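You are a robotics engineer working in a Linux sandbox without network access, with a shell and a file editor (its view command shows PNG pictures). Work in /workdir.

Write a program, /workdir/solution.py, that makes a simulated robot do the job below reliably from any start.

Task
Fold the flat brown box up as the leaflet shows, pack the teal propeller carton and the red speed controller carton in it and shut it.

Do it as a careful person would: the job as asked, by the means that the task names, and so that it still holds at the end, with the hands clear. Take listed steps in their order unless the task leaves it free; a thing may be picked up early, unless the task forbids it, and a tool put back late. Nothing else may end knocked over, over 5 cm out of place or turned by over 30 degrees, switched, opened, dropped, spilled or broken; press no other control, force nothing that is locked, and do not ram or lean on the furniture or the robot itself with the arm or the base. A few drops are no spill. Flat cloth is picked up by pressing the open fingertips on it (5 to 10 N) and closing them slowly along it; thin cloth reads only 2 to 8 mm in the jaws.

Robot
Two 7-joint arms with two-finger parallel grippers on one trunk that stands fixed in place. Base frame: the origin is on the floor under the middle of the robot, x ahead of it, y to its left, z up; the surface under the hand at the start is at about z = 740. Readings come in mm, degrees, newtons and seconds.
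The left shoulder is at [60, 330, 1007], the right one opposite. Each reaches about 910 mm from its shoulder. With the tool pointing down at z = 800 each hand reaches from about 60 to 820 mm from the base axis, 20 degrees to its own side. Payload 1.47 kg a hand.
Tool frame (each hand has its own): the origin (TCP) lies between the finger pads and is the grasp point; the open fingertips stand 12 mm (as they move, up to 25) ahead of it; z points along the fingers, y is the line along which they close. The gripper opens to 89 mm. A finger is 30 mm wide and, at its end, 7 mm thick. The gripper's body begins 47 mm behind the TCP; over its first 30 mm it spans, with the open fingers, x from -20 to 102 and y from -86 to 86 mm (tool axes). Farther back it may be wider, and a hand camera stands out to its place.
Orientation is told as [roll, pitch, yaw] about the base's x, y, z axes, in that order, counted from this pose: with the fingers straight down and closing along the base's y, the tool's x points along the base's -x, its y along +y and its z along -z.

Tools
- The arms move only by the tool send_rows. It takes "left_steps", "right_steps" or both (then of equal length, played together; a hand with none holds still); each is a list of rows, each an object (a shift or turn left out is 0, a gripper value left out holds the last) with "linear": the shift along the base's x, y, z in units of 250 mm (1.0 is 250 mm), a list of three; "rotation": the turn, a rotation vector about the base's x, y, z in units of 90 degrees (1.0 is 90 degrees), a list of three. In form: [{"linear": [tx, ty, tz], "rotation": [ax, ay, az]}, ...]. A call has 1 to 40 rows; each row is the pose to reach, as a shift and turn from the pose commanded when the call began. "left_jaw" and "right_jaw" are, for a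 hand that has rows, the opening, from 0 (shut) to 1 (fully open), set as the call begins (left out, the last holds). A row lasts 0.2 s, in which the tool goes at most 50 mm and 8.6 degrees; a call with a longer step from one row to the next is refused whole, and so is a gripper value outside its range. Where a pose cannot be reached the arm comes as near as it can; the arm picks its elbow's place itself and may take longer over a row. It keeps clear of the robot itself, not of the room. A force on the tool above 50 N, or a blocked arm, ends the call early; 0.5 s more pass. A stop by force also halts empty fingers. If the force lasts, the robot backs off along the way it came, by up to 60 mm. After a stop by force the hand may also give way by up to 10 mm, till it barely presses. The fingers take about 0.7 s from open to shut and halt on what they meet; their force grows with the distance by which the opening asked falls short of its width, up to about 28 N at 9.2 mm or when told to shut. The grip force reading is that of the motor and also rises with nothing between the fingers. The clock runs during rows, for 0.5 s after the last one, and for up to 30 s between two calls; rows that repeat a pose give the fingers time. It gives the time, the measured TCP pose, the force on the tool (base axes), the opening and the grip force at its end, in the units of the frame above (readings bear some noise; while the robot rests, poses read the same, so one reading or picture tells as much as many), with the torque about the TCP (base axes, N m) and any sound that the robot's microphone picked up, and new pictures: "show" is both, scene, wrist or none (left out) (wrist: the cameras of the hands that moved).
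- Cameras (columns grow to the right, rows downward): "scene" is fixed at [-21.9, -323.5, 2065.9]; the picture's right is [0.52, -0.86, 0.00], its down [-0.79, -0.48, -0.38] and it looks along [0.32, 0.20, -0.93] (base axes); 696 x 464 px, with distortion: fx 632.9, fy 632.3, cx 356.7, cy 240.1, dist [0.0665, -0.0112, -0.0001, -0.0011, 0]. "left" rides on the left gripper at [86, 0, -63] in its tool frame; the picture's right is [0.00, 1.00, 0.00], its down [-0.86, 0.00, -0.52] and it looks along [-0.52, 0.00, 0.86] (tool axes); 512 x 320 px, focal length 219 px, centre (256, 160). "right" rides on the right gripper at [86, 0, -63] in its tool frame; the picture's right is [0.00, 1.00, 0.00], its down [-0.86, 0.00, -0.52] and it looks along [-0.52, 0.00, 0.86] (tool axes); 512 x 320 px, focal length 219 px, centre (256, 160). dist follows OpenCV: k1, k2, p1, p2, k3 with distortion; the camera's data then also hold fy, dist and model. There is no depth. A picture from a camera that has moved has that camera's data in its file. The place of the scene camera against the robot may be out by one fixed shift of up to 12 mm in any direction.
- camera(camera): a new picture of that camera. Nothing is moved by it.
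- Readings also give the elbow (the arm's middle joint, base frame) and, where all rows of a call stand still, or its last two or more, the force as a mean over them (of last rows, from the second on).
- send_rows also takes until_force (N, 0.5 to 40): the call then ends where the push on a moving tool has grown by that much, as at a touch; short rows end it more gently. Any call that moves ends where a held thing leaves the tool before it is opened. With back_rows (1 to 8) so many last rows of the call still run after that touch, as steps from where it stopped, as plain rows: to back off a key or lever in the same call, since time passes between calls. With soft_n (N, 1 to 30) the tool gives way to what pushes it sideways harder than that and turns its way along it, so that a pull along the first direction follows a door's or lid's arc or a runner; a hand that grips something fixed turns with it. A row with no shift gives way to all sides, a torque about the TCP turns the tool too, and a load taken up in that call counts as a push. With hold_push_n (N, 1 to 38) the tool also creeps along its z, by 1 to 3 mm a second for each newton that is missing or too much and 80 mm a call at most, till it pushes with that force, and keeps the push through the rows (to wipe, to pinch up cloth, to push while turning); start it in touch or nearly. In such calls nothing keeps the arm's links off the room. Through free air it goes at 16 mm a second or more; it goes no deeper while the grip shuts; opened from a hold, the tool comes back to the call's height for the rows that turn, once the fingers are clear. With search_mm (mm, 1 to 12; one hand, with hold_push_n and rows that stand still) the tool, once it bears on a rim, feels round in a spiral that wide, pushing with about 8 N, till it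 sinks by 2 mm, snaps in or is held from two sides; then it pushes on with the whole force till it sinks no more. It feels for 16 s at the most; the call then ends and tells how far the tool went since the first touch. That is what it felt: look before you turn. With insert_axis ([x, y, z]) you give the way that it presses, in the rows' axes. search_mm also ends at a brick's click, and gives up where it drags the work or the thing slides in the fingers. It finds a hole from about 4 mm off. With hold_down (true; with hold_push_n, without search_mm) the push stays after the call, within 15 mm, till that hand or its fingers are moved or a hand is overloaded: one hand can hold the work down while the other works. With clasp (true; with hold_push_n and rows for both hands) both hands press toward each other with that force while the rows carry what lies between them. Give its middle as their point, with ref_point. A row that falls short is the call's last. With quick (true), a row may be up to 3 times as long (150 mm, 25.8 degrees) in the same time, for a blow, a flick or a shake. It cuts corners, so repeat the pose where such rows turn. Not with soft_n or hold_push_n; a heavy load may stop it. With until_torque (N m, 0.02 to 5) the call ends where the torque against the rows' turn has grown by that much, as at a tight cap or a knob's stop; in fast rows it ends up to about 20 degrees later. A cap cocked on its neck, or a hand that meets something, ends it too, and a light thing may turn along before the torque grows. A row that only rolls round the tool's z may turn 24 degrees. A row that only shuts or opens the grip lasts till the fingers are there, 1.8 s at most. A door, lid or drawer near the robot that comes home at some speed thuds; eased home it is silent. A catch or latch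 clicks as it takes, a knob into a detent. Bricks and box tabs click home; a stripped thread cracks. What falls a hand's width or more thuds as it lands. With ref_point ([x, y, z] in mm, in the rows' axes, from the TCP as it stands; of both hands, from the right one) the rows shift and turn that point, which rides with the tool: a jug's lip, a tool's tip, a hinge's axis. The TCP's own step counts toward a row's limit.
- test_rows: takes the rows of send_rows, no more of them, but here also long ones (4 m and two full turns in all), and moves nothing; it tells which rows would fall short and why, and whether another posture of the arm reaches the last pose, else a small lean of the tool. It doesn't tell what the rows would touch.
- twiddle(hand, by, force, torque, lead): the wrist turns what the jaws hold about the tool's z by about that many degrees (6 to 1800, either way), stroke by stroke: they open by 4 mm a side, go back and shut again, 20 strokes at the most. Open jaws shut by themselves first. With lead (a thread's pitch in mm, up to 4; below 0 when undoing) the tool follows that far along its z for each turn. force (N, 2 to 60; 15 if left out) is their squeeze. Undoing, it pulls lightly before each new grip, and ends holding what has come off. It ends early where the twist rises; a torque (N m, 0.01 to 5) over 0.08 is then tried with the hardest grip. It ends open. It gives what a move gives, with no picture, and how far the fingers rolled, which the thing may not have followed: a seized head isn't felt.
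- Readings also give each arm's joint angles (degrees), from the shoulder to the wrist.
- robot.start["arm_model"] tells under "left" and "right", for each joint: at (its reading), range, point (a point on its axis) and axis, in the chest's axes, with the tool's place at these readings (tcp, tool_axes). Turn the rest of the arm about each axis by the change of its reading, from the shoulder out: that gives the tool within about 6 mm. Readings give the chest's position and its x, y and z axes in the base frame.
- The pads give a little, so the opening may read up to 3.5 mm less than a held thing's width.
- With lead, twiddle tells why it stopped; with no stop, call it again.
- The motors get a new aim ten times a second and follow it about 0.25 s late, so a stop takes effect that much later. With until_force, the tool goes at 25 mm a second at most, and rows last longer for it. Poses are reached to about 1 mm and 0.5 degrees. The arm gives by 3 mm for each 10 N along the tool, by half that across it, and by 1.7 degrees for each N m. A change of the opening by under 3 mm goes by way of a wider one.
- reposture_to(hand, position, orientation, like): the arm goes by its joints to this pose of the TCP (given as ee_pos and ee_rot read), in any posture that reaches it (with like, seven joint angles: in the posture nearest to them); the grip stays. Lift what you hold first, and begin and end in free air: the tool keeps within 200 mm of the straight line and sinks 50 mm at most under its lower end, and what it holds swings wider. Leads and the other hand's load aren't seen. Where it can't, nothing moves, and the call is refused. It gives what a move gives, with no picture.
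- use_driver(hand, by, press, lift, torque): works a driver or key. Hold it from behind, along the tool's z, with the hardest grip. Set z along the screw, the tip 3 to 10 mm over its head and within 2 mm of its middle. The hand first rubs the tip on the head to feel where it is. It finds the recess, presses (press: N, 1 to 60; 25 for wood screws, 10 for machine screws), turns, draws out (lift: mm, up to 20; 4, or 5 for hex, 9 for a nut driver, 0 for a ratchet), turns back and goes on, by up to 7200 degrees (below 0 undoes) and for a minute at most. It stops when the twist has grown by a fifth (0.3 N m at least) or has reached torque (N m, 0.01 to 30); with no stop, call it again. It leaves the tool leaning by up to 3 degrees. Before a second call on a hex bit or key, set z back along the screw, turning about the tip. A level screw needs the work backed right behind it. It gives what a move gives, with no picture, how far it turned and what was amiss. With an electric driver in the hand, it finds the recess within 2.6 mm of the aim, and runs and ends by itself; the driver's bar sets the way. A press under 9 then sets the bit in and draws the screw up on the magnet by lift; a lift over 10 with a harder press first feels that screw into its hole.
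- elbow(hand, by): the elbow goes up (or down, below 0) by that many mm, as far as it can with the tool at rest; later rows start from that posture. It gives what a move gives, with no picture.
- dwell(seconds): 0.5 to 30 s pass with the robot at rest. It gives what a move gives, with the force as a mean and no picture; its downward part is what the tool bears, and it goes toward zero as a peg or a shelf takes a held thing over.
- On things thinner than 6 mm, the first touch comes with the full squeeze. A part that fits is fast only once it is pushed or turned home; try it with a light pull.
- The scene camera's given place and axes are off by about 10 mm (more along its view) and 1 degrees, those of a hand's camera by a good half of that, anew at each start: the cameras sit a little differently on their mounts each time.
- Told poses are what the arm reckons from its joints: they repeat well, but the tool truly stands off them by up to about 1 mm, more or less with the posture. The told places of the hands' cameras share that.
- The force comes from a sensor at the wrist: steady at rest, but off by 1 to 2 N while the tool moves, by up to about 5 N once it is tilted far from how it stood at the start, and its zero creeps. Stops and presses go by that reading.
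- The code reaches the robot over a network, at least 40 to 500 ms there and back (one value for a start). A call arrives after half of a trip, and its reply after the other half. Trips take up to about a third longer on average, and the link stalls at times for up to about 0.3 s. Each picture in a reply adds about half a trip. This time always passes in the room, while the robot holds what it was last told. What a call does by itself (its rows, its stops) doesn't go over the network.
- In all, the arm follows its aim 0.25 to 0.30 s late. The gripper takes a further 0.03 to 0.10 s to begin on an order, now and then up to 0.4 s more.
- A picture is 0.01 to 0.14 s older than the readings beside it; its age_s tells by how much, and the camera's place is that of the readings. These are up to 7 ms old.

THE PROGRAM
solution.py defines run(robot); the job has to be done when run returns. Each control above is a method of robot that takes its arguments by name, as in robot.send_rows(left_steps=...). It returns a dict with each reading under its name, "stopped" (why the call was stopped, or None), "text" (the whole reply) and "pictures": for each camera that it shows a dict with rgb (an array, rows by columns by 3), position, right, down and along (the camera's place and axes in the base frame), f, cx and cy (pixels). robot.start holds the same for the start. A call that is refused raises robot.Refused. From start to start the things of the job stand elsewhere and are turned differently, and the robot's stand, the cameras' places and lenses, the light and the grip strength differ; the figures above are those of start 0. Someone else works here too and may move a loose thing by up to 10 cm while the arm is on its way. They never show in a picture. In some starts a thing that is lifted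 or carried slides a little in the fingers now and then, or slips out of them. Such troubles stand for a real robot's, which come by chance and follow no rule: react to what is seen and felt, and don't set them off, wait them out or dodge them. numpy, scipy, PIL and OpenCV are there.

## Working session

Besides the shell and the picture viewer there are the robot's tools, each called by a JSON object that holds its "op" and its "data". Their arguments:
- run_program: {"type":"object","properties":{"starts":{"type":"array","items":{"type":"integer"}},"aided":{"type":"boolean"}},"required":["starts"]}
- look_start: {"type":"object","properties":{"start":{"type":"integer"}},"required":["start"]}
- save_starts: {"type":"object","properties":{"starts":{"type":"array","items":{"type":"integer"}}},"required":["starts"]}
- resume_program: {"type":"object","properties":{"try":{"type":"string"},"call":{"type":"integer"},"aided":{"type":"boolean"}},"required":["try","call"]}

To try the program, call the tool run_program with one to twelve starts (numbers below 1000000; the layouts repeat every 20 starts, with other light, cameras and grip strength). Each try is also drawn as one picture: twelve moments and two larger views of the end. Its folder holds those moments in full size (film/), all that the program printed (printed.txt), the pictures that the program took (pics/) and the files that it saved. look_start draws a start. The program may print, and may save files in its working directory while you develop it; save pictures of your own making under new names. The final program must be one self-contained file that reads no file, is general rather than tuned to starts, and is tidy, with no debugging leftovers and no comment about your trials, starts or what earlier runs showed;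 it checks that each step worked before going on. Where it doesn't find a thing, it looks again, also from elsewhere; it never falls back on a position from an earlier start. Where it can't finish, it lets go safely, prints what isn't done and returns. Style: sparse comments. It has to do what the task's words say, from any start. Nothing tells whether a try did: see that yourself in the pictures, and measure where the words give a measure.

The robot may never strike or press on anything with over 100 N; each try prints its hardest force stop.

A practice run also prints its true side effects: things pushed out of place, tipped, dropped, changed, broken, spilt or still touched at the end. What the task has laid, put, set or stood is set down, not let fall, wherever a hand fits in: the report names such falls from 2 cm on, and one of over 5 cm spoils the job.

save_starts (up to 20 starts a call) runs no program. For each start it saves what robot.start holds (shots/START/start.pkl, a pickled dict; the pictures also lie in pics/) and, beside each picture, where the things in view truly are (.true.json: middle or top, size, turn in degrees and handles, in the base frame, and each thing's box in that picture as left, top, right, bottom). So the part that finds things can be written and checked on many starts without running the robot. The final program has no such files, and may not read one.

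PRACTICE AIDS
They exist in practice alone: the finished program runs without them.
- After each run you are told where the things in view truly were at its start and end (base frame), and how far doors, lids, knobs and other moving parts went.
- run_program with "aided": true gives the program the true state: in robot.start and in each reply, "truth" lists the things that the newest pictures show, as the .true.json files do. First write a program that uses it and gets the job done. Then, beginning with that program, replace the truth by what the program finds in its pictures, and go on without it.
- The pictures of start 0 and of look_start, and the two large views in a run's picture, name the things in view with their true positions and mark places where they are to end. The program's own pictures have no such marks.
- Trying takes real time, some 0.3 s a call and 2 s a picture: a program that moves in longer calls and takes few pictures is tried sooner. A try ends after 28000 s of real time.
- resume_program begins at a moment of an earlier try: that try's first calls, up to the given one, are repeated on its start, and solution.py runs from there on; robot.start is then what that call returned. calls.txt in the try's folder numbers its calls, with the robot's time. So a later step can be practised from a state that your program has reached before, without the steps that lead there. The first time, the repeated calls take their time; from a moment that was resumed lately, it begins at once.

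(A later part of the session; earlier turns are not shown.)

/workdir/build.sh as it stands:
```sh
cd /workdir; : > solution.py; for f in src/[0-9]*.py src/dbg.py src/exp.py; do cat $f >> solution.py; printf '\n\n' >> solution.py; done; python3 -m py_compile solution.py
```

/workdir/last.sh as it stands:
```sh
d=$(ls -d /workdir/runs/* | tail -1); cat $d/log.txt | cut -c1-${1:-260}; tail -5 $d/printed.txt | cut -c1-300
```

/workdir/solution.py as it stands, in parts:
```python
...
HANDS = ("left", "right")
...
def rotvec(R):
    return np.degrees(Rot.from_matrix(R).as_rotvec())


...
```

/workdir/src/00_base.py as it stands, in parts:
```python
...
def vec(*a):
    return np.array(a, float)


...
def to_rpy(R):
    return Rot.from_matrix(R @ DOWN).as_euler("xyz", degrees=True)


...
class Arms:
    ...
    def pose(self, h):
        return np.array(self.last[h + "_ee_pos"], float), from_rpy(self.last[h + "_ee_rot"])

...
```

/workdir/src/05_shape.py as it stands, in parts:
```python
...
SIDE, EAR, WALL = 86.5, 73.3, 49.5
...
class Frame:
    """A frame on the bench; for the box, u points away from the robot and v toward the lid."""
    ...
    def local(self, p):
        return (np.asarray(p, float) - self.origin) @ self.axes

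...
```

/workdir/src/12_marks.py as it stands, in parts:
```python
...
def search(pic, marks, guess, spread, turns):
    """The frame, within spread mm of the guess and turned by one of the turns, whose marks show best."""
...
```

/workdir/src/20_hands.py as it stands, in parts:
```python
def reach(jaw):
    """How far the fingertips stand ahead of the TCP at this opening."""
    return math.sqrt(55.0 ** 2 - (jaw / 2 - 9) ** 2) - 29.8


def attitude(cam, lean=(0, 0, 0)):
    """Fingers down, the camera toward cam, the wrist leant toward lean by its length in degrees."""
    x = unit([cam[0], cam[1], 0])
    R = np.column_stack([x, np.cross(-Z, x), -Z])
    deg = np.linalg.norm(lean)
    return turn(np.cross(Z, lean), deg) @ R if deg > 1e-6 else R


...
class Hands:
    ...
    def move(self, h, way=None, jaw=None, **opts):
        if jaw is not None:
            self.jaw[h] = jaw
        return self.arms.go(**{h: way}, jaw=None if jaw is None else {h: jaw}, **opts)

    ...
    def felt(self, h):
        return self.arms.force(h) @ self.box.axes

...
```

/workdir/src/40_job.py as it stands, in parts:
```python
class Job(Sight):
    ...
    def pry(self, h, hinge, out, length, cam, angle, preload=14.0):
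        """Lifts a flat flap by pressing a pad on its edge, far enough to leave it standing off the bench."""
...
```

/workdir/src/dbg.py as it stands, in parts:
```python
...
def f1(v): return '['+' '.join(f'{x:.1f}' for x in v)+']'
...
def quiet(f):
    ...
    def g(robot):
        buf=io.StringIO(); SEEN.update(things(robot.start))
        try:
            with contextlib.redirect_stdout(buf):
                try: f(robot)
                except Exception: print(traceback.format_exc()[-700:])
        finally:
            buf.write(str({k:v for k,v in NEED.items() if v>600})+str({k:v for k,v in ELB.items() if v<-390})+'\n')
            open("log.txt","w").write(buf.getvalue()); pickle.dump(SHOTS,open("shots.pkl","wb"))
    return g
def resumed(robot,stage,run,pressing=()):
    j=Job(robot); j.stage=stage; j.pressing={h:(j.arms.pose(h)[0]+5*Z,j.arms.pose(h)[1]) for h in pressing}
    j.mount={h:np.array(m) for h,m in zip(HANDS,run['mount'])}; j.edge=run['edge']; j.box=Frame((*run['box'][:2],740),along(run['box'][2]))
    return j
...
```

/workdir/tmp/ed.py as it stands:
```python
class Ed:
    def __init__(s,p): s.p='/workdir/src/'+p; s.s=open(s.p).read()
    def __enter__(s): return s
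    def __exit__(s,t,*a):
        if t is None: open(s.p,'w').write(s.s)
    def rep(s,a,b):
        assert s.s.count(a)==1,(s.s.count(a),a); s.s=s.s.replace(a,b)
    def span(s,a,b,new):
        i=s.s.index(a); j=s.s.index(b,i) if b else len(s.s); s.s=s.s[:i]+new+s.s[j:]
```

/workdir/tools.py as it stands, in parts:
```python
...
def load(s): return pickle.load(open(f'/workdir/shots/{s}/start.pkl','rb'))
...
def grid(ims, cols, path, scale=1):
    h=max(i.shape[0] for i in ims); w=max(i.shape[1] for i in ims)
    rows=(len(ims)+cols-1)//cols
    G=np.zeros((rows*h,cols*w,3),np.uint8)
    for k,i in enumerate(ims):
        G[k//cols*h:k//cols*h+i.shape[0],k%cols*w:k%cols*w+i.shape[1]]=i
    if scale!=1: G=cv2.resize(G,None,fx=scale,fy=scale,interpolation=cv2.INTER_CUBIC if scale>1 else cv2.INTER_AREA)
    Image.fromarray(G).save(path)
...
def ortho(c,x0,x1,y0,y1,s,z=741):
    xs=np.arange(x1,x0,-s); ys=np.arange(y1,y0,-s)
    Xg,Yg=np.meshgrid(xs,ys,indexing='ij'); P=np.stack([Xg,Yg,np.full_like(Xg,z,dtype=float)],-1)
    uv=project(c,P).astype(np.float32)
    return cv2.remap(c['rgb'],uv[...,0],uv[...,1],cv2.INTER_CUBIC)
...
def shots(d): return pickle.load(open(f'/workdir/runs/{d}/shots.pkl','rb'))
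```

```bash
cd /workdir; python3 sum.py 4
```

```text
== 050_start21 192 lines
26s place r [433.    223.625 740.   ]  [-59.3 366.7 269.5] F [-0.3 1.0 0.6]  box [6.5 0.1] 0 
  ! 260s pry [] stopped in row 2 (right hand): the force on the tool passed its limit at 50 N (the reading
564s rolled l ['click', 'click']  [0.7 -40.7 120.3] F [-0.1 -0.1 -0.5] top=78 box [0.8 -2.8] 0 
   see 40 r open [467.0 225.6 -1.6] 14.2 [4.9 5.3] err [-3.3 0.4 -0.3]
  ! 884s let_go [] stopped in row 3 (left hand): the force on the tool passed its limit at 50 N (the readings
905s home l 1.3 stopped [-0.2 -64.7 53.3] F [-0.0 -0.5 0.8] lid=92 flap=88 box [2.6 2.2] 0 
907s free l  [-0.2 -64.7 112.5] F [0.4 -0.1 -0.7]  box [2.6 2.2] 0 
edge 268.0 [(58, '[415.0 -215.0]', '[515.0 295.0]')]
{'view': 643, 'set_down': 633, 'stand_by': 644, 'ear': 637, 'pack': 634}{'park': -398}
   {'gripped': 3, 'down': 3, 'shoved': 3, 'hold': 7, 'preload': 7, 'swept': 6, 'ear': 4, 'wedge': 10, 'flap': 1}
== 050_start26 196 lines
21s place r [465.  95. 740.]  [8.6 -475.8 269.2] F [-0.8 0.5 0.3]  box [-0.3 -8.1] 0 
   see 12 l flat [463.6 147.0 0.1] 18.7 [7.0 5.7] err [1.9 53.9 -0.1]
471s rolled r ['click', 'click']  [-0.7 -39.9 121.5] F [-0.4 0.2 0.6]  box [0.9 -2.9] 0 
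834s home r 1.6 stopped [1.5 -63.1 53.6] F [0.1 -1.3 1.8] bw=88 lid=92 flap=88 box [-0.6 0.0] 0 
836s free r  [1.4 -63.3 111.4] F [-0.4 -0.7 0.1]  box [-0.6 0.0] 0 
  ! 842s park ['the right forearm leant on something, up to 26 N'] 
  ! 845s park ['the right forearm leant on something, up to 25 N'] 
  ! 847s park ['the right forearm leant on something, up to 55 N'] stopped in row 1 (right hand): the arm was blocked (forearm on something outside); the com
847s fly r [43.9, -15.0, -26.7, 134.2, -8.6, 59.8, 21.3] [ 440. -230.  950.] stopped [-27.7 -315.8 182.5] F [0.1 -0.6 0.1] ebL=90 ebR=90 box [-0.6 0.0
edge 367.0 [(58, '[400.0 -30.0]', '[510.0 365.0]')]
Traceback (most recent call last):
  File "solution.py", line 1305, in g
  File "solution.py", line 1337, in run
  File "solution.py", line 1249, in work
  File "solution.py", line 644, in park
  File "solution.py", line 567, in fly
<run_path>.Unfinished: the right hand did not get to its place
{'pick': 624}{}
   {'gripped': 3, 'down': 3, 'shoved': 3, 'hold': 5, 'preload': 6, 'swept': 5, 'ear': 4, 'wedge': 14, 'flap': 1}
== 050_start30 23 lines
  ! 12s overview ["left hand out of reach, approached as far as the arm can: row 3 (row 3: the arm would meet the robot's body; short by 5.0 mm and 7.0 degrees)"] 
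  ! 13s overview ["left hand out of reach, approached as far as the arm can: row 1 (row 1: the arm would meet the robot's body; short by 6.0 mm and 8.0 degrees)"] 
  ! 16s overview ["left hand out of reach, approached as far as the arm can: row 2 (row 2: the arm would meet the robot's body; short by 7.0 mm and 7.0 degrees)"] 
  ! 17s overview ['left hand out of reach, approached as far as the arm can: row 1 (row 1: joint 7 at its end (1 is at the shoulder); short by 8.0 mm and 7.0 degrees)'] 
17s fly l [-132.9, -109.0, 22.8, 121.9, 79.2, 154.2, 175.5] [ 517.  200. 1020.]  
edge 327.0 []
.work()
  File "solution.py", line 1240, in work
  File "solution.py", line 705, in survey
  File "solution.py", line 698, in overview
  File "solution.py", line 567, in fly
<run_path>.Unfinished: the left hand did not get to its place
{}{}
   {}
== 050_start31 178 lines
28s place r [405. 235. 740.]  [33.7 371.3 269.3] F [-0.5 -0.1 -1.9]  box [-2.2 -4.5] 1 
   see 34 l ears [410.8 239.9 0.6] 20.0 [10.4 3.8] err [-2.6 -3.8 0.8]
590s rolled l ['click', 'click']  [0.7 -39.2 120.2] F [-0.1 -0.1 0.2] top=80 box [1.2 -3.1] -1 
986s home l 1.9 stopped [-0.5 -63.5 53.9] F [-0.6 -0.2 1.5] lid=92 flap=88 box [1.1 -0.3] 1 
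988s free l  [-0.6 -64.4 112.5] F [-0.3 0.1 0.5]  box [1.1 -0.3] 1 
edge 224.0 [(58, '[405.0 -85.0]', '[515.0 470.0]')]
{'view': 623, 'set_down': 613, 'stand_by': 619, 'ear': 611, 'pack': 614}{'overview': -393, 'park': -411}
   {'gripped': 4, 'down': 4, 'shoved': 3, 'hold': 6, 'preload': 6, 'swept': 5, 'ear': 4, 'wedge': 9, 'flap': 1}
```

```bash
cd /workdir; python3 - <<'EOF'
from tools import *
import glob
for s in range(20):
    d=load(s); print(s,np.round(d['left_joint angles']).astype(int),np.round(d['right_joint angles']).astype(int), int(d['right_elbow'][1]))
ims=[]
for s in (6,10,2,14,16,17):
    ims.append(cv2.resize(load(s)['pictures']['scene']['rgb'],(522,348),interpolation=cv2.INTER_AREA))
ims[5]=cv2.resize(np.array(Image.open(sorted(glob.glob('/workdir/runs/050_start26/film/*'))[-1]).convert('RGB')),(522,348))
grid(ims,3,'tmp/a.png')
EOF
grep -nE "^(2[4-9][0-9]|88[0-9]|87[0-9])s|! 260" runs/050_start21/log.txt | cut -c1-150
```

```text
0 [  44  -17   -7  117   -2   80 -142] [  77  -37  -45  126  -26   83 -138] -483
1 [  39  -19  -15  122   -5   76 -154] [  50  -27  -26  124  -12   81 -152] -416
2 [-34 -15 -21 128  -6  66 128] [  30   -4    0  116    0   68 -150] -315
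3 [  88  -43  -65  127  -39   78 -140] [  36  -23   -3  121   -1   82 -147] -370
4 [  39  -15  -14  124   -4   70 -153] [ -61   36   88   99  -36   81 -148] -456
5 [  86  -32  -62  120  -28   77 -146] [  22    0    4  107    0   73 -154] -308
6 [  57  -35  -32  125  -18   85 -149] [  55  -11  -26  117   -5   73 -149] -351
7 [  40  -15  -14  118   -4   77 -153] [  78  -36  -45  123  -25   85 -139] -477
8 [  40  -14  -14  114   -3   80 -153] [  79  -35  -46  124  -25   82 -138] -472
9 [  90  -29  -66  120  -27   75 -145] [ -67   29   90  106  -30   76 -149] -439
10 [-60 -39  42 130  25  83 151] [  21    4   16  107   -1   68 -143] -290
11 [  38  -20  -16  128   -6   71 -155] [  83  -17  -51  120  -14   72 -142] -387
12 [  78  -16  -61  117  -15   71 -156] [  42   -8  -13  119   -2   68 -150] -331
13 [  73  -30  -44  126  -20   77 -142] [  64  -26  -37  126  -16   75 -146] -426
14 [  64  -35  -36  124  -20   86 -145] [  28   -5    2  115    0   70 -150] -316
15 [  23    1    6   98    0   81 -151] [  63  -37  -37  128  -21   83 -145] -470
16 [  54  -24  -42  125  -17   74 -161] [  26   -3    5  109    0   74 -148] -309
17 [  84  -34  -64  126  -31   73 -145] [  36   -7   -8  120   -1   67 -151] -326
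18 [  39  -16  -15  126   -4   69 -154] [  84  -25  -50  115  -19   82 -140] -425
19 [ 103  -41  -80  101  -40   88 -152] [  56  -11  -26  113   -5   77 -149] -352
43:245s swept l 15.1  [28.4 -30.4 17.8] F [5.5 -1.6 14.0] sL=160 efL=-76 ebL=-76 box [1.5 -0.2] 0 
44:249s back l  [106.1 -30.5 82.7] F [0.1 -0.2 0.0] sL=87 efL=-36 ebL=-36 box [1.5 -0.2] 0 
45:253s bench l 0.8  [-123.9 -10.0 3.0] F [-1.5 -3.2 8.1]  box [1.5 -0.2] 0 
46:  ! 260s pry [] stopped in row 2 (right hand): the force on the tool passed its limit at 50 N (the reading
47:263s preload l -30.6 3.4 6  [-87.4 -10.8 3.7] F [-3.5 -0.7 0.1]  box [27.5 1.2] -1 
48:265s arc l 6 0.1  [-85.3 -10.5 11.2] F [-0.2 -0.1 -0.1]  box [26.5 1.2] -1 
49:267s arc l 15 0.1  [-80.5 -10.2 17.9] F [-0.2 0.1 0.1]  box [26.5 1.2] -1 
50:269s arc l 30 -0.2  [-73.5 -10.2 28.6] F [0.0 -0.1 0.0]  box [26.5 1.2] -1 
51:272s arc l 52 -0.4  [-61.2 -10.0 40.3] F [0.1 -0.1 -0.1]  box [26.5 1.2] -1 
53:287s swept l 0.1  [-25.9 -30.5 17.2] F [-0.1 -0.1 0.1]  box [1.2 -0.4] 0 
54:290s back l  [-105.9 -30.8 81.5] F [0.1 -0.2 0.0]  box [1.2 -0.4] 0 
180:879s upright r  [-0.1 75.5 157.7] F [0.4 1.0 0.8] bw=91 lid=8 box [1.6 2.2] 0 1
181:882s over r  [0.5 50.3 83.3] F [0.8 0.5 2.5] lid=53 box [1.6 2.2] 0 
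183:888s low r  [0.5 50.6 69.0] F [0.3 0.3 2.7] lid=67 box [1.6 1.2] 0 
```

View /workdir/tmp/a.png

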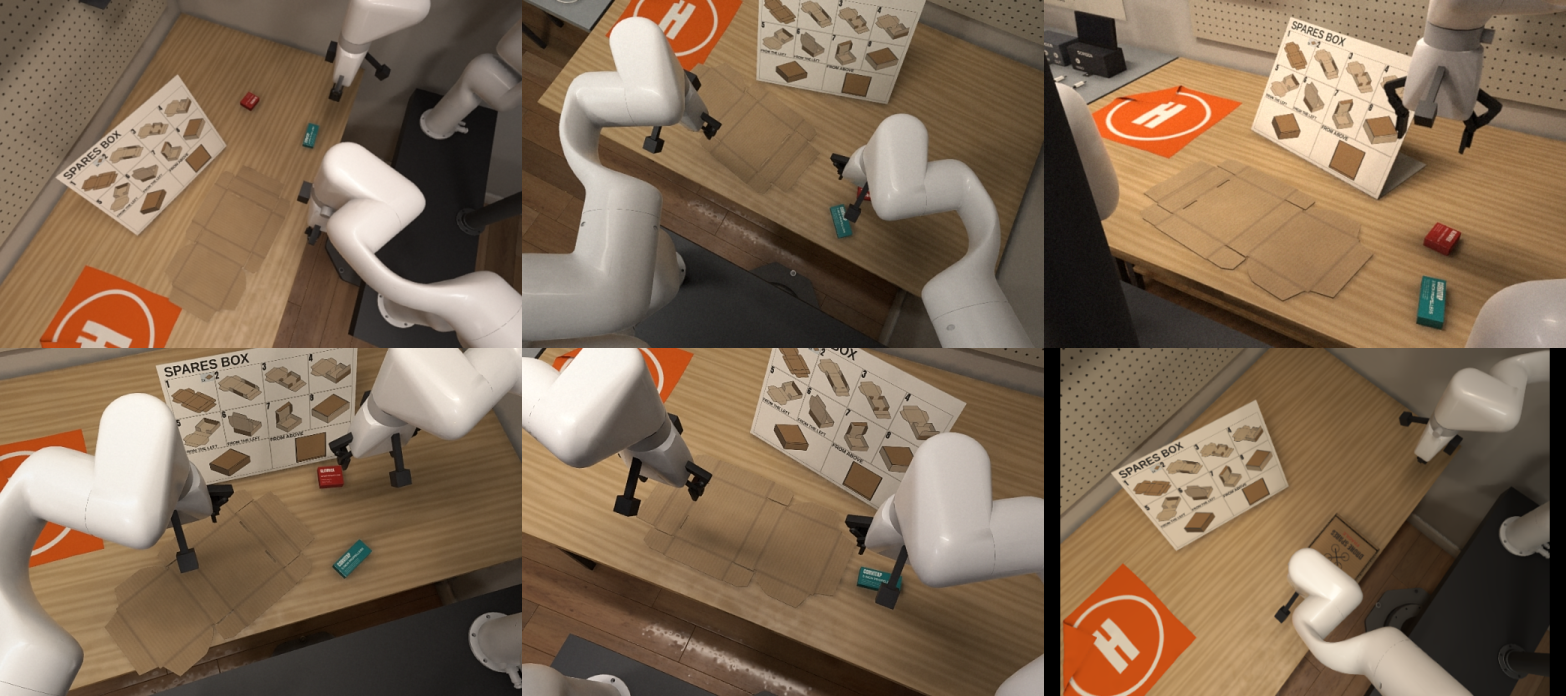

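```bash
cd /workdir; python3 - <<'EOF'
from tools import *
ims=[]
for s in range(20):
    d=load(s); a=ortho(d['pictures']['scene'],150,900,-200,-900,4,740) if False else None
    c=d['pictures']['scene']; c={k:(np.array(v) if k!='rgb' and isinstance(v,(list,tuple)) else v) for k,v in c.items()}
    a=ortho(c,200,900,-900,-200,4,740).copy()
    for y in range(-400,-900,-100): 
        x=(-200-y)//4; cv2.line(a,(x,0),(x,12),(0,255,255),1); cv2.line(a,(x,80),(x,92),(0,255,255),1);cv2.line(a,(x,160),(x,174),(0,255,255),1)
    cv2.putText(a,f"{s}",(2,30),0,0.6,(0,255,0),2); ims.append(a)
    print(s,np.round(d['left_ee_pos']),np.round(d['left_ee_rot']),end=' | ' if s%2==0 else '\n')
grid(ims,7,'tmp/a.png')
EOF
```

```text
0 [ 378.  101. 1069.] [0. 0. 0.] | 1 [ 421.  192. 1047.] [0. 0. 0.]
2 [281. 664. 990.] [0. 0. 0.] | 3 [456. 277. 976.] [0. 0. 0.]
4 [ 430.  170. 1011.] [0. 0. 0.] | 5 [ 469.  255. 1015.] [ 0. -0.  0.]
6 [ 386.  255. 1072.] [-0.  0.  0.] | 7 [ 431.  170. 1056.] [0. 0. 0.]
8 [ 433.  164. 1075.] [0. 0. 0.] | 9 [ 477.  242. 1005.] [-0. -0.  0.]
10 [ 401.  353. 1038.] [0. 0. 0.] | 11 [ 415.  205. 1016.] [0. 0. 0.]
12 [ 490.  245. 1010.] [0. 0. 0.] | 13 [ 415.  206. 1030.] [0. 0. 0.]
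14 [ 392.  247. 1075.] [ 0. -0.  0.] | 15 [ 482.   94. 1076.] [ 0. -0. -0.]
16 [ 448.  302. 1021.] [0. 0. 0.] | 17 [463. 266. 980.] [ 0. -0.  0.]
18 [ 427.  179. 1006.] [0. 0. 0.] | 19 [ 549.  349. 1034.] [ 0. -0.  0.]
```

View /workdir/tmp/a.png

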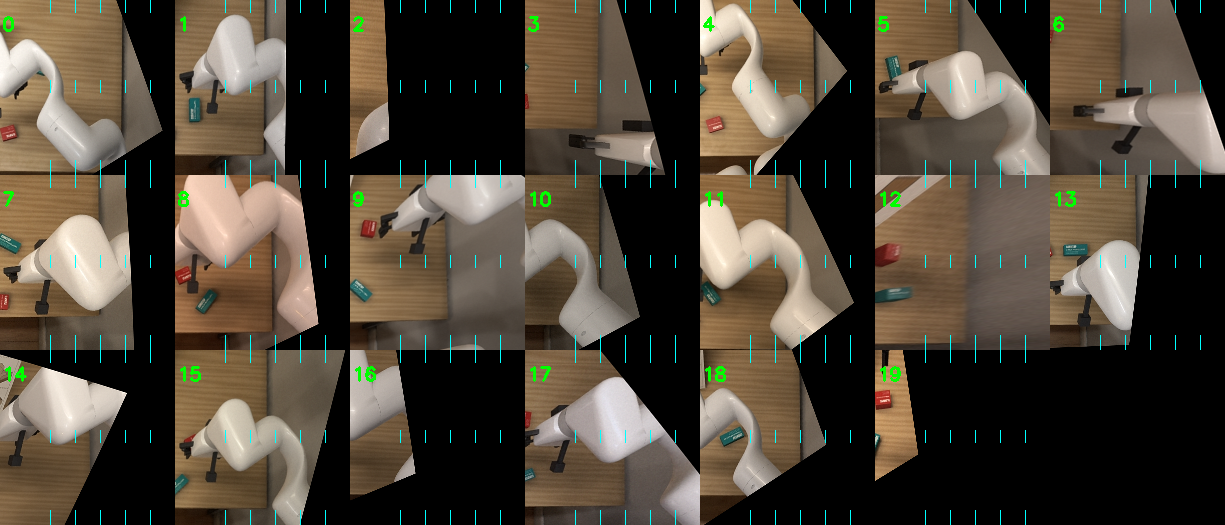

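```bash
cd /workdir; cat > tmp/fk.py <<'EOF'
import sys; sys.path.insert(0,'/workdir')
from tools import load
import numpy as np
from scipy.spatial.transform import Rotation as Rot
def fk(m,q):
    P=np.array(m['point'],float); A=np.array(m['axis'],float); tcp=np.array(m['tcp'],float); T=np.array(m['tool_axes'],float)
    for i in range(7):
        R=Rot.from_rotvec(A[i]*np.radians(q[i]-m['at'][i])).as_matrix(); o=P[i].copy()
        P[i:]=(P[i:]-o)@R.T+o; A[i:]=A[i:]@R.T; tcp=R@(tcp-o)+o; T=T@R.T
    return P+(0,0,1007),A,tcp+(0,0,1007),T
if __name__=='__main__':
  np.set_printoptions(precision=2,suppress=True,linewidth=200)
  m=load(1)['arm_model']['right']
  ends={0:-690,1:-550,3:-490,4:-660,5:-490,6:-455,7:-550,8:-590,9:-590,10:-490,11:-580,12:-570,13:-545,14:-480,15:-570,17:-600,18:-590}
  for n,q,e in [('hit21',[39.2,-30.9,-31.5,149.2,-23.5,49.2,23.7],-550),('hit26',[43.9,-15.0,-26.7,134.2,-8.6,59.8,21.3],-455)]+[(s,load(s)['right_joint angles'],e) for s,e in ends.items()]:
    P,A,t,T=fk(m,q); d=P[4]-P[3]; corner=P[4]-A[4]*(d@A[4])
    print(n,e,'elbow',P[3].round(),'axis',A[3],'corner',corner.round(),'wrist',P[4].round(),'gap',round(P[3][1]-e),round(corner[1]-e))
EOF
python3 tmp/fk.py; grep -h -B1 -A1 "forearm" runs/04[78]*/log.txt | cut -c1-220 | head
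```

```text
hit21 -550 elbow [  -9. -422. 1281.] axis [-0.19  0.94  0.27] corner [  34. -431. 1345.] wrist [ 309. -326. 1169.] gap 128 119
hit26 -455 elbow [  54. -368. 1302.] axis [-0.31  0.94  0.12] corner [  94. -363. 1368.] wrist [ 368. -253. 1194.] gap 87 92
0 -690 elbow [  64. -483. 1262.] axis [-0.56  0.71  0.43] corner [  92. -503. 1331.] wrist [ 346. -277. 1291.] gap 207 187
1 -550 elbow [  19. -416. 1289.] axis [-0.43  0.88  0.2 ] corner [  36. -425. 1364.] wrist [ 335. -265. 1313.] gap 134 125
3 -490 elbow [   8. -371. 1297.] axis [-0.54  0.84  0.02] corner [  17. -366. 1374.] wrist [ 302. -181. 1328.] gap 119 124
4 -660 elbow [ 189. -457. 1243.] axis [-0.35  0.73  0.58] corner [ 221. -491. 1305.] wrist [ 508. -311. 1253.] gap 203 169
5 -490 elbow [ 105. -308. 1300.] axis [-0.43  0.9  -0.  ] corner [ 125. -298. 1375.] wrist [ 421. -156. 1275.] gap 182 192
6 -455 elbow [  73. -351. 1304.] axis [-0.49  0.87  0.08] corner [  96. -346. 1377.] wrist [ 377. -177. 1278.] gap 104 109
7 -550 elbow [  66. -477. 1266.] axis [-0.57  0.71  0.41] corner [  92. -497. 1336.] wrist [ 349. -271. 1305.] gap 73 53
8 -590 elbow [  71. -472. 1268.] axis [-0.56  0.72  0.41] corner [  99. -490. 1338.] wrist [ 353. -265. 1294.] gap 118 100
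9 -590 elbow [ 164. -440. 1263.] axis [-0.35  0.8   0.49] corner [ 199. -465. 1328.] wrist [ 482. -291. 1244.] gap 150 125
10 -490 elbow [ 123. -290. 1295.] axis [-0.6   0.8   0.02] corner [ 147. -275. 1367.] wrist [ 401.  -82. 1240.] gap 200 215
11 -580 elbow [  94. -387. 1297.] axis [-0.54  0.81  0.22] corner [ 125. -387. 1368.] wrist [ 381. -188. 1260.] gap 193 193
12 -570 elbow [  76. -332. 1304.] axis [-0.48  0.88  0.03] corner [ 102. -320. 1376.] wrist [ 379. -163. 1251.] gap 238 250
13 -545 elbow [  48. -426. 1289.] axis [-0.48  0.84  0.26] corner [  75. -433. 1361.] wrist [ 351. -249. 1275.] gap 119 112
14 -480 elbow [  82. -316. 1304.] axis [-0.5   0.87 -0.  ] corner [ 105. -303. 1376.] wrist [ 384. -143. 1259.] gap 164 177
15 -570 elbow [  25. -470. 1267.] axis [-0.5   0.79  0.36] corner [  48. -488. 1339.] wrist [ 327. -294. 1298.] gap 100 82
17 -600 elbow [  78. -325. 1304.] axis [-0.48  0.88  0.02] corner [ 105. -312. 1375.] wrist [ 380. -158. 1242.] gap 275 288
18 -590 elbow [  91. -425. 1287.] axis [-0.58  0.75  0.32] corner [ 115. -438. 1360.] wrist [ 373. -217. 1312.] gap 165 152
43s down r 39.6 stopped [-226.4 -312.8 3.0] F [-0.2 -0.5 1.0]  box [0.0 0.0] 0 
  ! 52s view ['the right forearm leant on something, up to 97 N'] stopped in row 6 (right hand): the arm was blocked (forearm on something outside); the com
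52s fly r n about the tool's z of: [90.0, -300.0]
the right forearm leant on something, up to 97 N
chest position: [0.1, -0.0, 1007.0]
--
stops so far: 1
stopped in row 6 (right hand): the arm was blocked (forearm on something outside); the commanded pose is now the measured one [-126.8, 46.3, 159.3, 163.2, -24.4, 59.1, 89.8] [ 254.73370364 -200.          910.        ] st
on.py", line 905, in run
```

```bash
cd /workdir; cp src/exp.py tmp/exp_full.py; cat > src/exp.py <<'EOF'
@quiet
def run(robot):
    j=Job(robot); h='right'; A=j.arms
    def say(t): print(t,f1(A.pose(h)[0]),'elbow',f1(A.last['right_elbow']),np.round(A.last['right_joint angles']).astype(int),round(A.last['t']))
    say('start')
    R=attitude(X)
    def rep(p,like):
        A.last=robot.reposture_to(hand=h,position=list(p),orientation=list(to_rpy(R)),like=like); A.cmd[h]=A.pose(h); say('rep')
    def tour():
        j.move(h,A.cmd[h],hold=10); say('still')
        for p in ((440,0,950),(440,-230,950),(400,-330,800),(600,-200,800),(440,100,800),(440,-230,950)):
            j.move(h,(vec(*p),R)); say('  to')
        j.move(h,[(vec(440,-230,950),attitude(Y)),(vec(440,-230,950),attitude(-X))]); say('  turn')
        j.move(h,[(vec(440,-230,950),attitude(Y)),(vec(440,-230,950),attitude(X))]); say('  back')
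    rep((440,-230,950),[10,-15,0,134,0,60,10]); tour()
    A.last=robot.elbow(hand=h,by=150); say('up')
    rep((440,-230,950),[-30,-25,35,134,15,60,10]); tour()
    A.last=robot.elbow(hand=h,by=-30); say('down')
    A.last=robot.elbow(hand=h,by=150); say('up')
EOF
bash build.sh
```

```text
(no output)
```

{"op": "run_program", "data": {"starts": [0], "aided": true}}

```text
start 0: the program ran to its end; ended at 74 s after 27 calls; force stops 0; side effects: none; picture: runs/051_start0/film.png
truly, at the start (base frame, mm): flat brown box middle [351.0, 137.0, 741.0], turned 180.0 degrees; teal propeller carton middle [636.0, -337.0, 750.0], turned -108.0 degrees; flat brown box inside top [351.0, 136.0, 743.0], turned 180.0 degrees; red speed controller carton middle [369.0, -232.0, 750.0], turned 106.0 degrees; flat brown box lid flap middle [348.0, -151.0, 741.0], turned to 0.0 degrees (shut 90.0, open 0.0); flat brown box back wall middle [350.0, 36.0, 741.0], turned to -0.0 degrees (shut 90.0, open 0.0); flat brown box left side middle [462.0, 136.0, 741.0], turned to 0.0 degrees (shut 90.0, open 0.0); flat brown box left back ear middle [461.0, 36.0, 741.0], turned to 0.0 degrees (shut 90.0, open 0.0); flat brown box left lid wing middle [450.0, -64.0, 741.0], turned to 0.0 degrees (shut 90.0, open 0.0); flat brown box lid middle [349.0, -60.0, 741.0], turned to 0.0 degrees (shut 90.0, open 0.0); flat brown box front wall middle [352.0, 239.0, 741.0], turned to -0.0 degrees (shut 90.0, open 0.0); flat brown box right side middle [240.0, 138.0, 741.0], turned to -0.0 degrees (shut 90.0, open 0.0); flat brown box right back ear middle [239.0, 38.0, 741.0], turned to 0.0 degrees (shut 90.0, open 0.0); flat brown box left front ear middle [463.0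, 239.0, 741.0], turned to -0.0 degrees (shut 90.0, open 0.0); flat brown box wall top middle [352.0, 266.0, 741.0], turned to -0.0 degrees (shut 90.0, open 0.0); flat brown box right lid wing middle [248.0, -62.0, 741.0], turned to 0.0 degrees (shut 90.0, open 0.0)
truly, at the end (base frame, mm): flat brown box middle [330.0, 144.0, 742.0], turned -177.0 degrees; teal propeller carton middle [636.0, -337.0, 750.0], turned -108.0 degrees; flat brown box inside top [330.0, 142.0, 743.0], turned -177.0 degrees; red speed controller carton middle [369.0, -232.0, 750.0], turned 106.0 degrees; flat brown box lid flap middle [346.0, -144.0, 741.0], turned to 0.0 degrees (shut 90.0, open 0.0); flat brown box left lid wing middle [442.0, -51.0, 741.0], turned to 0.0 degrees (shut 90.0, open 0.0); flat brown box lid middle [341.0, -53.0, 741.0], turned to -0.0 degrees (shut 90.0, open 0.0); flat brown box right lid wing middle [240.0, -61.0, 741.0], turned to 0.0 degrees (shut 90.0, open 0.0); flat brown box back wall middle [336.0, 43.0, 741.0], turned to 0.0 degrees (shut 90.0, open 0.0); flat brown box left side middle [441.0, 150.0, 742.0], turned to -0.0 degrees (shut 90.0, open 0.0); flat brown box left back ear middle [446.0, 49.0, 742.0], turned to 0.0 degrees (shut 90.0, open 0.0); flat brown box front wall middle [325.0, 245.0, 742.0], turned to -0.0 degrees (shut 90.0, open 0.0); flat brown box left front ear middle [436.0, 252.0, 742.0], turned to -0.0 degrees (shut 90.0, open 0.0); flat brown box right side middle [219.0, 138.0, 742.0], turned to -0.0 degrees (shut 90.0, open 0.0); flat brown box right back ear middle [225.0, 38.0, 742.0], turned to 0.0 degrees (shut 90.0, open 0.0); flat brown box wall top middle [323.0, 273.0, 741.0], turned to 0.0 degrees (shut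 90.0, open 0.0)
truly, parts that move: flat brown box lid flap turns from 90 (shut) to 0 (open) degrees: 0 at the start, 0 to 0 on the way, 0 at the end; flat brown box back wall turns from 90 (shut) to 0 (open) degrees: -0 at the start, -0 to -0 on the way, 0 at the end; flat brown box left side turns from 90 (shut) to 0 (open) degrees: 0 at the start, 0 to 0 on the way, -0 at the end; flat brown box left back ear turns from 90 (shut) to 0 (open) degrees: 0 at the start, 0 to 0 on the way, 0 at the end; flat brown box left lid wing turns from 90 (shut) to 0 (open) degrees: 0 at the start, 0 to 0 on the way, 0 at the end; flat brown box lid turns from 90 (shut) to 0 (open) degrees: 0 at the start, 0 to 0 on the way, -0 at the end; flat brown box front wall turns from 90 (shut) to 0 (open) degrees: -0 at the start, -0 to -0 on the way, -0 at the end; flat brown box right side turns from 90 (shut) to 0 (open) degrees: -0 at the start, -0 to -0 on the way, -0 at the end
```

```bash
cd /workdir; bash last.sh
```

```text
start [403.5 -226.7 1044.7] elbow [64.0 -483.2 1262.1] [  77  -37  -45  126  -26   83 -138] 0
rep [440.1 -230.3 950.3] elbow [43.1 -332.0 1304.1] [ 13 -13   2 134   0  60  14] 4
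still [440.0 -230.1 950.2] elbow [43.1 -332.0 1304.1] [ 13 -13   2 134   0  60  14] 7
  to [440.2 0.3 949.4] elbow [133.9 -279.0 1291.1] [ 25   8  17 111  -3  62  43] 9
  to [440.1 -230.1 949.8] elbow [41.0 -331.0 1304.0] [ 12 -14   3 134   1  59  14] 11
  to [399.9 -330.0 799.2] elbow [84.9 -333.1 1303.9] [  5  -5  -6 155  -1  30   0] 13
  to [599.8 -199.7 800.3] elbow [241.1 -287.1 1239.9] [ 13  28   0 108   0  44  13] 15
  ! 19s tour ['right hand out of reach, approached as far as the arm can: row 9 (row 9: the arm would meet the other arm; short by 19.0 mm and 0.0 degrees)'] 
  to [448.8 83.9 799.4] elbow [339.0 -322.1 1109.9] [ -9  67  77  99 -69  74  85] 19
  to [439.4 -230.8 950.3] elbow [178.1 -564.8 1146.9] [-74  66 114 129 -57  91  61] 22
  turn [439.8 -230.2 950.3] elbow [244.9 -562.0 1031.0] [ -60   90  121  127  -71  114 -110] 29
  back [440.1 -230.4 950.3] elbow [178.9 -561.0 1151.8] [-74  64 113 129 -56  91  61] 35
up [439.6 -230.2 950.1] elbow [69.8 -416.1 1291.9] [-111   22  130  134  -19   62   30] 37
rep [440.5 -230.0 949.7] elbow [29.9 -276.0 1297.8] [-28 -18  40 134  13  60   4] 40
still [440.6 -230.0 949.7] elbow [31.0 -277.0 1297.9] [-28 -18  40 134  13  60   4] 43
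  to [440.1 -0.5 949.9] elbow [160.9 -308.0 1286.0] [-13  13  58 111 -12  63  50] 45
  to [439.1 -230.1 950.4] elbow [30.0 -275.1 1297.9] [-29 -18  40 134  14  61   3] 47
  to [399.4 -330.0 800.6] elbow [83.9 -310.1 1302.8] [-34  -7  35 155   8  31  -6] 49
  to [599.8 -200.0 799.9] elbow [258.0 -355.8 1227.9] [-16  33  33 106 -23  47  29] 51
  ! 55s tour ['right hand out of reach, approached as far as the arm can: row 9 (row 9: the arm would meet the other arm; short by 19.0 mm and 0.0 degrees)'] 
  to [448.2 83.6 800.3] elbow [332.2 -317.1 1126.9] [ -8  63  73 100 -64  71  83] 55
  to [440.0 -230.3 950.0] elbow [166.0 -555.1 1171.1] [-76  60 113 129 -53  87  58] 58
  turn [440.0 -230.2 950.0] elbow [235.9 -566.0 1046.9] [ -62   87  119  127  -69  111 -110] 64
  back [439.8 -230.4 949.8] elbow [167.1 -555.8 1169.1] [-76  60 112 129 -53  87  58] 71
down [439.9 -230.0 950.0] elbow [182.0 -563.9 1144.9] [-73  66 113 129 -57  92  61] 72
up [440.1 -230.2 950.4] elbow [75.0 -428.1 1287.9] [-106   24  126  133  -22   63   32] 74
{}{'tour': -566}
```

```bash
cd /workdir; cat > tmp/ik.py <<'EOF'
import sys; sys.path.insert(0,'/workdir'); sys.path.insert(0,'/workdir/tmp')
from fk import *
from solution import *
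np.set_printoptions(precision=1,suppress=True,linewidth=200)
for s in (0,10,2):
  for h in HANDS:
    m=load(s)['arm_model'][h]
    P,A,t,T=fk(m,np.zeros(7)); print(s,h,'zero: elbow',P[3],'tcp',t,'x',T[0],'J2 axis',A[1], m['range'] if s==0 else '')
for h,y in (('left',200),('right',-200)):
    m=load(0)['arm_model'][h]; R=attitude(X,-20*X); p=vec(440,y,1020)
    for j7 in (-150,0,150):
        def res(q):
            P,A,t,T=fk(m,q); return np.r_[t-p,rotvec(T.T@R.T),q[2]*0.1]
        q0=np.array(m['at'],float); q0[6]=j7; f=least_squares(res,q0); print(h,f.x,round(f.cost,2),fk(m,f.x)[0][3])
EOF
python3 tmp/ik.py; grep -h "fly l" runs/0*/log.txt | head -3
```

```text
0 left zero: elbow [ 112.5  330.  1300. ] tcp [ -40.9  330.  1889.2] x [-1. -0. -0.] J2 axis [-0.  1. -0.] [[-175.0, 175.0], [-116.0, 118.0], [-175.0, 175.0], [-3.0, 181.0], [-175.0, 175.0], [-95.0, 178.0], [-175.0, 175.0]]
0 right zero: elbow [ 112.5 -330.  1300. ] tcp [ -41.1 -329.9 1889.2] x [-1.  0. -0.] J2 axis [0. 1. 0.] [[-175.0, 175.0], [-116.0, 118.0], [-175.0, 175.0], [-3.0, 181.0], [-175.0, 175.0], [-95.0, 178.0], [-175.0, 175.0]]
10 left zero: elbow [ 112.5  330.  1300. ] tcp [ -40.9  329.9 1889.3] x [-1. -0. -0.] J2 axis [-0.  1. -0.] 
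10 right zero: elbow [ 112.5 -330.  1300. ] tcp [ -40.9 -330.1 1889.2] x [-1.  0. -0.] J2 axis [0. 1. 0.] 
2 left zero: elbow [ 112.5  330.  1300. ] tcp [ -41.   330.  1889.2] x [-1. -0. -0.] J2 axis [-0.  1.  0.] 
2 right zero: elbow [ 112.5 -329.9 1300. ] tcp [ -41.1 -330.1 1889.4] x [-1. -0.  0.] J2 axis [-0.  1.  0.] 
left [  22.2  -28.8    0.   141.4   -9.8   49.2 -332.5] 0.0 [ -27.9  365.9 1289.1]
left [ 22.2 -28.8  -0.  141.4  -9.8  49.2  27.5] 0.0 [ -27.9  365.9 1289.1]
left [ 22.2 -28.8  -0.  141.4  -9.8  49.2  27.5] 0.0 [ -27.9  365.9 1289.1]
right [  22.2  -28.8    0.   141.4   -9.8   49.2 -332.5] 0.0 [ -28.  -365.9 1289. ]
right [ 22.2 -28.8   0.  141.4  -9.8  49.2  27.5] 0.0 [ -28.  -365.9 1289. ]
right [ 22.2 -28.8   0.  141.4  -9.8  49.2  27.5] 0.0 [ -28.  -365.9 1289. ]
81s fly l  -0.1, 179.8]
17s fly l [-132.9, -109.0, 22.8, 121.9, 79.2, 154.2, 175.5] [ 517.  200. 1020.]  
```

```bash
cd /workdir; sed -n 30,66p runs/050_start21/log.txt | cut -c1-150; sed -n 176,186p runs/050_start21/log.txt | cut -c1-170; awk '$2>=248 && $2<=264' runs/050_start21/calls.txt; ls runs/050_start21; head -c 600 runs/050_start21/printed.txt
```

```text
   see 19 l flat [434.9 225.5 0.5] 0.3 [-2.9 -2.1 -8.4 0.3 -0.2 0.1] err [-2.2 -0.5 0.2]
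   see 20 l flat [435.1 225.3 0.5] 37.4 [15.6 16.1] err [-2.2 -0.3 0.2]
201s touch r 4.6  [0.4 16.8 4.6] F [0.4 1.8 5.5]  box [1.9 -0.7] -1 
208s eased r 4  [0.9 16.1 3.5] F [1.3 2.2 27.7]  box [2.9 -0.7] -1 
209s hold r  [0.9 16.1 3.5] F [1.2 2.1 27.7]  box [2.9 -0.7] -1 
   see 21 l flat [436.2 226.2 0.5] 30.8 [15.7 9.8] err [-2.0 -0.2 0.2]
215s bench l 0.5  [124.8 -10.0 2.7] F [-0.1 -0.5 3.4]  box [1.8 0.2] -1 
219s preload l -11.1 12.5 2  [113.5 -10.5 6.4] F [12.7 -0.9 0.1] sL=4 box [-0.2 -0.8] 0 
221s arc l 6 12.5  [111.7 -11.2 12.4] F [12.8 -1.2 -0.2] sL=12 box [-0.2 -0.8] 0 
223s arc l 15 11.1  [109.4 -11.6 19.2] F [11.8 -2.1 -0.1] sL=20 box [-1.2 -0.8] 0 
225s arc l 30 10.2  [103.1 -11.6 31.0] F [10.7 -2.1 2.7] sL=36 box [-1.2 -0.8] 0 
227s arc l 52 8.9  [90.6 -11.4 43.3] F [8.3 -2.5 5.4] sL=57 box [-1.2 -0.8] 0 
   see 22 l flat [433.5 226.7 1.0] 26.2 [15.3 8.2] err [-2.1 0.2 0.3]
245s swept l 15.1  [28.4 -30.4 17.8] F [5.5 -1.6 14.0] sL=160 efL=-76 ebL=-76 box [1.5 -0.2] 0 
249s back l  [106.1 -30.5 82.7] F [0.1 -0.2 0.0] sL=87 efL=-36 ebL=-36 box [1.5 -0.2] 0 
253s bench l 0.8  [-123.9 -10.0 3.0] F [-1.5 -3.2 8.1]  box [1.5 -0.2] 0 
  ! 260s pry [] stopped in row 2 (right hand): the force on the tool passed its limit at 50 N (the reading
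263s preload l -30.6 3.4 6  [-87.4 -10.8 3.7] F [-3.5 -0.7 0.1]  box [27.5 1.2] -1 
265s arc l 6 0.1  [-85.3 -10.5 11.2] F [-0.2 -0.1 -0.1]  box [26.5 1.2] -1 
267s arc l 15 0.1  [-80.5 -10.2 17.9] F [-0.2 0.1 0.1]  box [26.5 1.2] -1 
269s arc l 30 -0.2  [-73.5 -10.2 28.6] F [0.0 -0.1 0.0]  box [26.5 1.2] -1 
272s arc l 52 -0.4  [-61.2 -10.0 40.3] F [0.1 -0.1 -0.1]  box [26.5 1.2] -1 
   see 23 l one side [458.8 226.6 -0.0] 14.7 [15.0 9.6] err [-1.2 0.5 0.2]
287s swept l 0.1  [-25.9 -30.5 17.2] F [-0.1 -0.1 0.1]  box [1.2 -0.4] 0 
290s back l  [-105.9 -30.8 81.5] F [0.1 -0.2 0.0]  box [1.2 -0.4] 0 
   see 24 l one side [458.1 226.7 -0.0] 30.3 [12.4 12.6] err [-1.9 0.3 0.1]
311s touch r 4.8  [-0.0 16.1 4.8] F [0.0 2.1 5.2]  box [1.9 -0.3] 0 
318s eased r 5  [0.9 15.0 3.5] F [1.8 0.6 26.9]  box [2.9 -1.3] 0 
319s hold r  [0.9 15.0 3.5] F [1.5 0.8 26.9]  box [2.9 -1.3] 0 
   see 25 l one side [459.4 228.1 -0.0] 28.0 [14.2 9.7] err [-1.6 -0.1 0.2]
326s bench l 0.6  [-123.4 -11.0 2.8] F [-3.0 -3.5 10.1]  box [1.6 0.1] 0 
335s preload l -21.6 16.7 6  [-105.1 -12.1 2.8] F [-16.7 -2.2 3.7]  box [7.6 1.1] -1 
337s arc l 6 13.3  [-103.1 -12.0 7.1] F [-13.4 -0.9 -0.5] sR=6 box [9.6 1.1] -2 
339s arc l 15 14.5  [-100.9 -12.2 14.1] F [-15.2 -1.3 -0.7] sR=14 box [10.6 1.1] -2 
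341s arc l 30 17.1  [-95.2 -12.1 26.0] F [-17.2 -1.7 4.6] sR=30 box [11.6 2.1] -2 
343s arc l 52 16.4  [-81.0 -11.6 42.0] F [-12.9 -3.6 10.8] sR=55 box [11.6 2.1] -2 
   see 26 l one side [469.0 226.2 -1.5] 26.3 [12.8 7.2] err [-2.6 -0.0 0.4]
860s touch l 49.7  [0.3 -79.0 49.8] F [-1.5 -0.3 4.0]  box [1.9 1.7] 0 
864s eased l 2  [1.7 -80.3 49.0] F [-1.7 0.6 25.9]  box [1.9 1.7] 0 
865s hold l  [1.7 -80.3 49.0] F [-1.6 0.6 25.9]  box [1.9 1.7] 0 
   see 54 r open [466.4 228.3 -1.1] 16.3 [4.2 6.2] err [-2.3 -2.3 -0.2]
879s upright r  [-0.1 75.5 157.7] F [0.4 1.0 0.8] bw=91 lid=8 box [1.6 2.2] 0 1
882s over r  [0.5 50.3 83.3] F [0.8 0.5 2.5] lid=53 box [1.6 2.2] 0 
  ! 884s let_go [] stopped in row 3 (left hand): the force on the tool passed its limit at 50 N (the readings
888s low r  [0.5 50.6 69.0] F [0.3 0.3 2.7] lid=67 box [1.6 1.2] 0 
891s tucked l  [0.1 -75.1 71.4] F [0.8 -1.6 -0.4] flap=102 box [1.6 1.2] 0 
893s entered r  [1.0 47.9 61.5] F [-1.5 3.1 8.2] lid=76 flap=109 box [2.6 1.2] 0 
898s pressed l  [0.5 -62.0 63.9] F [0.3 -0.1 0.2] bw=88 lid=87 flap=92 box [2.6 1.2] 0 
154 248.8 s send_rows
155 251.4 s send_rows
156 253.1 s send_rows
157 254.9 s send_rows
158 256.2 s send_rows
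159 257.4 s send_rows
160 258.5 s send_rows
161 259.8 s send_rows
162 261.5 s send_rows
163 262.9 s send_rows
calls.txt
film
film.png
log.txt
pics
printed.txt
shots.pkl
solution.py
```

```bash
cd /workdir; python3 - <<'EOF'
import sys; sys.path.insert(0,'tmp')
from ed import Ed
with Ed('dbg.py') as e:
    e.span('def resumed(','SH={','''def resumed(robot,d,i,stage=None,pressing=(),held_at=None):
    S=pickle.load(open(f'/workdir/runs/{d}/shots.pkl','rb')) if isinstance(d,str) else d
    j=Job(robot); j.stage=stage or S['stage']; j.pressing={h:(j.arms.pose(h)[0]+5*Z,j.arms.pose(h)[1]) for h in pressing}; j.held_at=held_at
    j.mount={h:np.array(m) for h,m in zip(HANDS,S['mount'])}; j.edge=S['edge']; j.box=Frame((*S['box'][:2],740),S['box'][2:]); j.clutter=[]
    return j
''')
    e.rep("def resumed(robot,d,i,stage=None,pressing=(),held_at=None):\n    S=pickle.load(open(f'/workdir/runs/{d}/shots.pkl','rb')) if isinstance(d,str) else d\n","def resumed(robot,S,stage=None,pressing=(),held_at=None):\n")
    e.rep("if v<-390}","if v<-345}")
EOF
cat > tmp/state.py <<'EOF'
import sys,re; sys.path.insert(0,'/workdir')
from tools import *
d,i=sys.argv[1],int(sys.argv[2]); S=shots(d); m={}
for sh in S[:i+1]: m[sh['hand']]=sh['mount'].round(2).tolist()
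for sh in S[::-1]:
    if not any(m.get(sh['hand'],[0])): m[sh['hand']]=sh['mount'].round(2).tolist()
g=S[i]['guess']; edge=float(re.search(r'edge (\S+)',open(f'/workdir/runs/{d}/log.txt').read()).group(1))
print(dict(mount=[m['left'],m['right']],edge=edge,stage=S[i]['stage'],box=[*g[0][:2].round(1).tolist(),*g[1][:2].round(4).tolist()]))
EOF
S=$(python3 tmp/state.py 050_start21 23); cat > src/exp.py <<EOF
@quiet
def run(robot):
    j=resumed(robot,$S,pressing=['right'],held_at=16)
    mv=j.move
    def move(h,*a,**k):
        r=mv(h,*a,**k); o='right'; p,R=j.arms.pose(o)
        j.log('mv',h,'| hold',f1(j.box.local(p+reach(0)*R[:,2])),f1(j.felt(o)),f1(j.arms.last[o+'_wrist_torque']),'|'); return r
    j.move=move
    print(j.arms.last['left_joint angles'],j.arms.last['right_joint angles'])
    j.pry('left',(-SIDE,-10),(-1,0),WALL,(0,-1),52,14)
    print(j.arms.last['left_joint angles'],j.arms.last['right_joint angles'])
EOF
bash build.sh
```

```text
Traceback (most recent call last):
  File "/workdir/tmp/state.py", line 7, in <module>
    g=S[i]['guess']; edge=float(re.search(r'edge (\S+)',open(f'/workdir/runs/{d}/log.txt').read()).group(1))
                          ~~~~~^^^^^^^^^^^^^^^^^^^^^^^^^^^^^^^^^^^^^^^^^^^^^^^^^^^^^^^^^^^^^^^^^^^^^^^^^^^^^
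ValueError: could not convert string to float: 'l'
  File "solution.py", line 1335
    j=resumed(robot,,pressing=['right'],held_at=16)
                    ^
SyntaxError: invalid syntax
```

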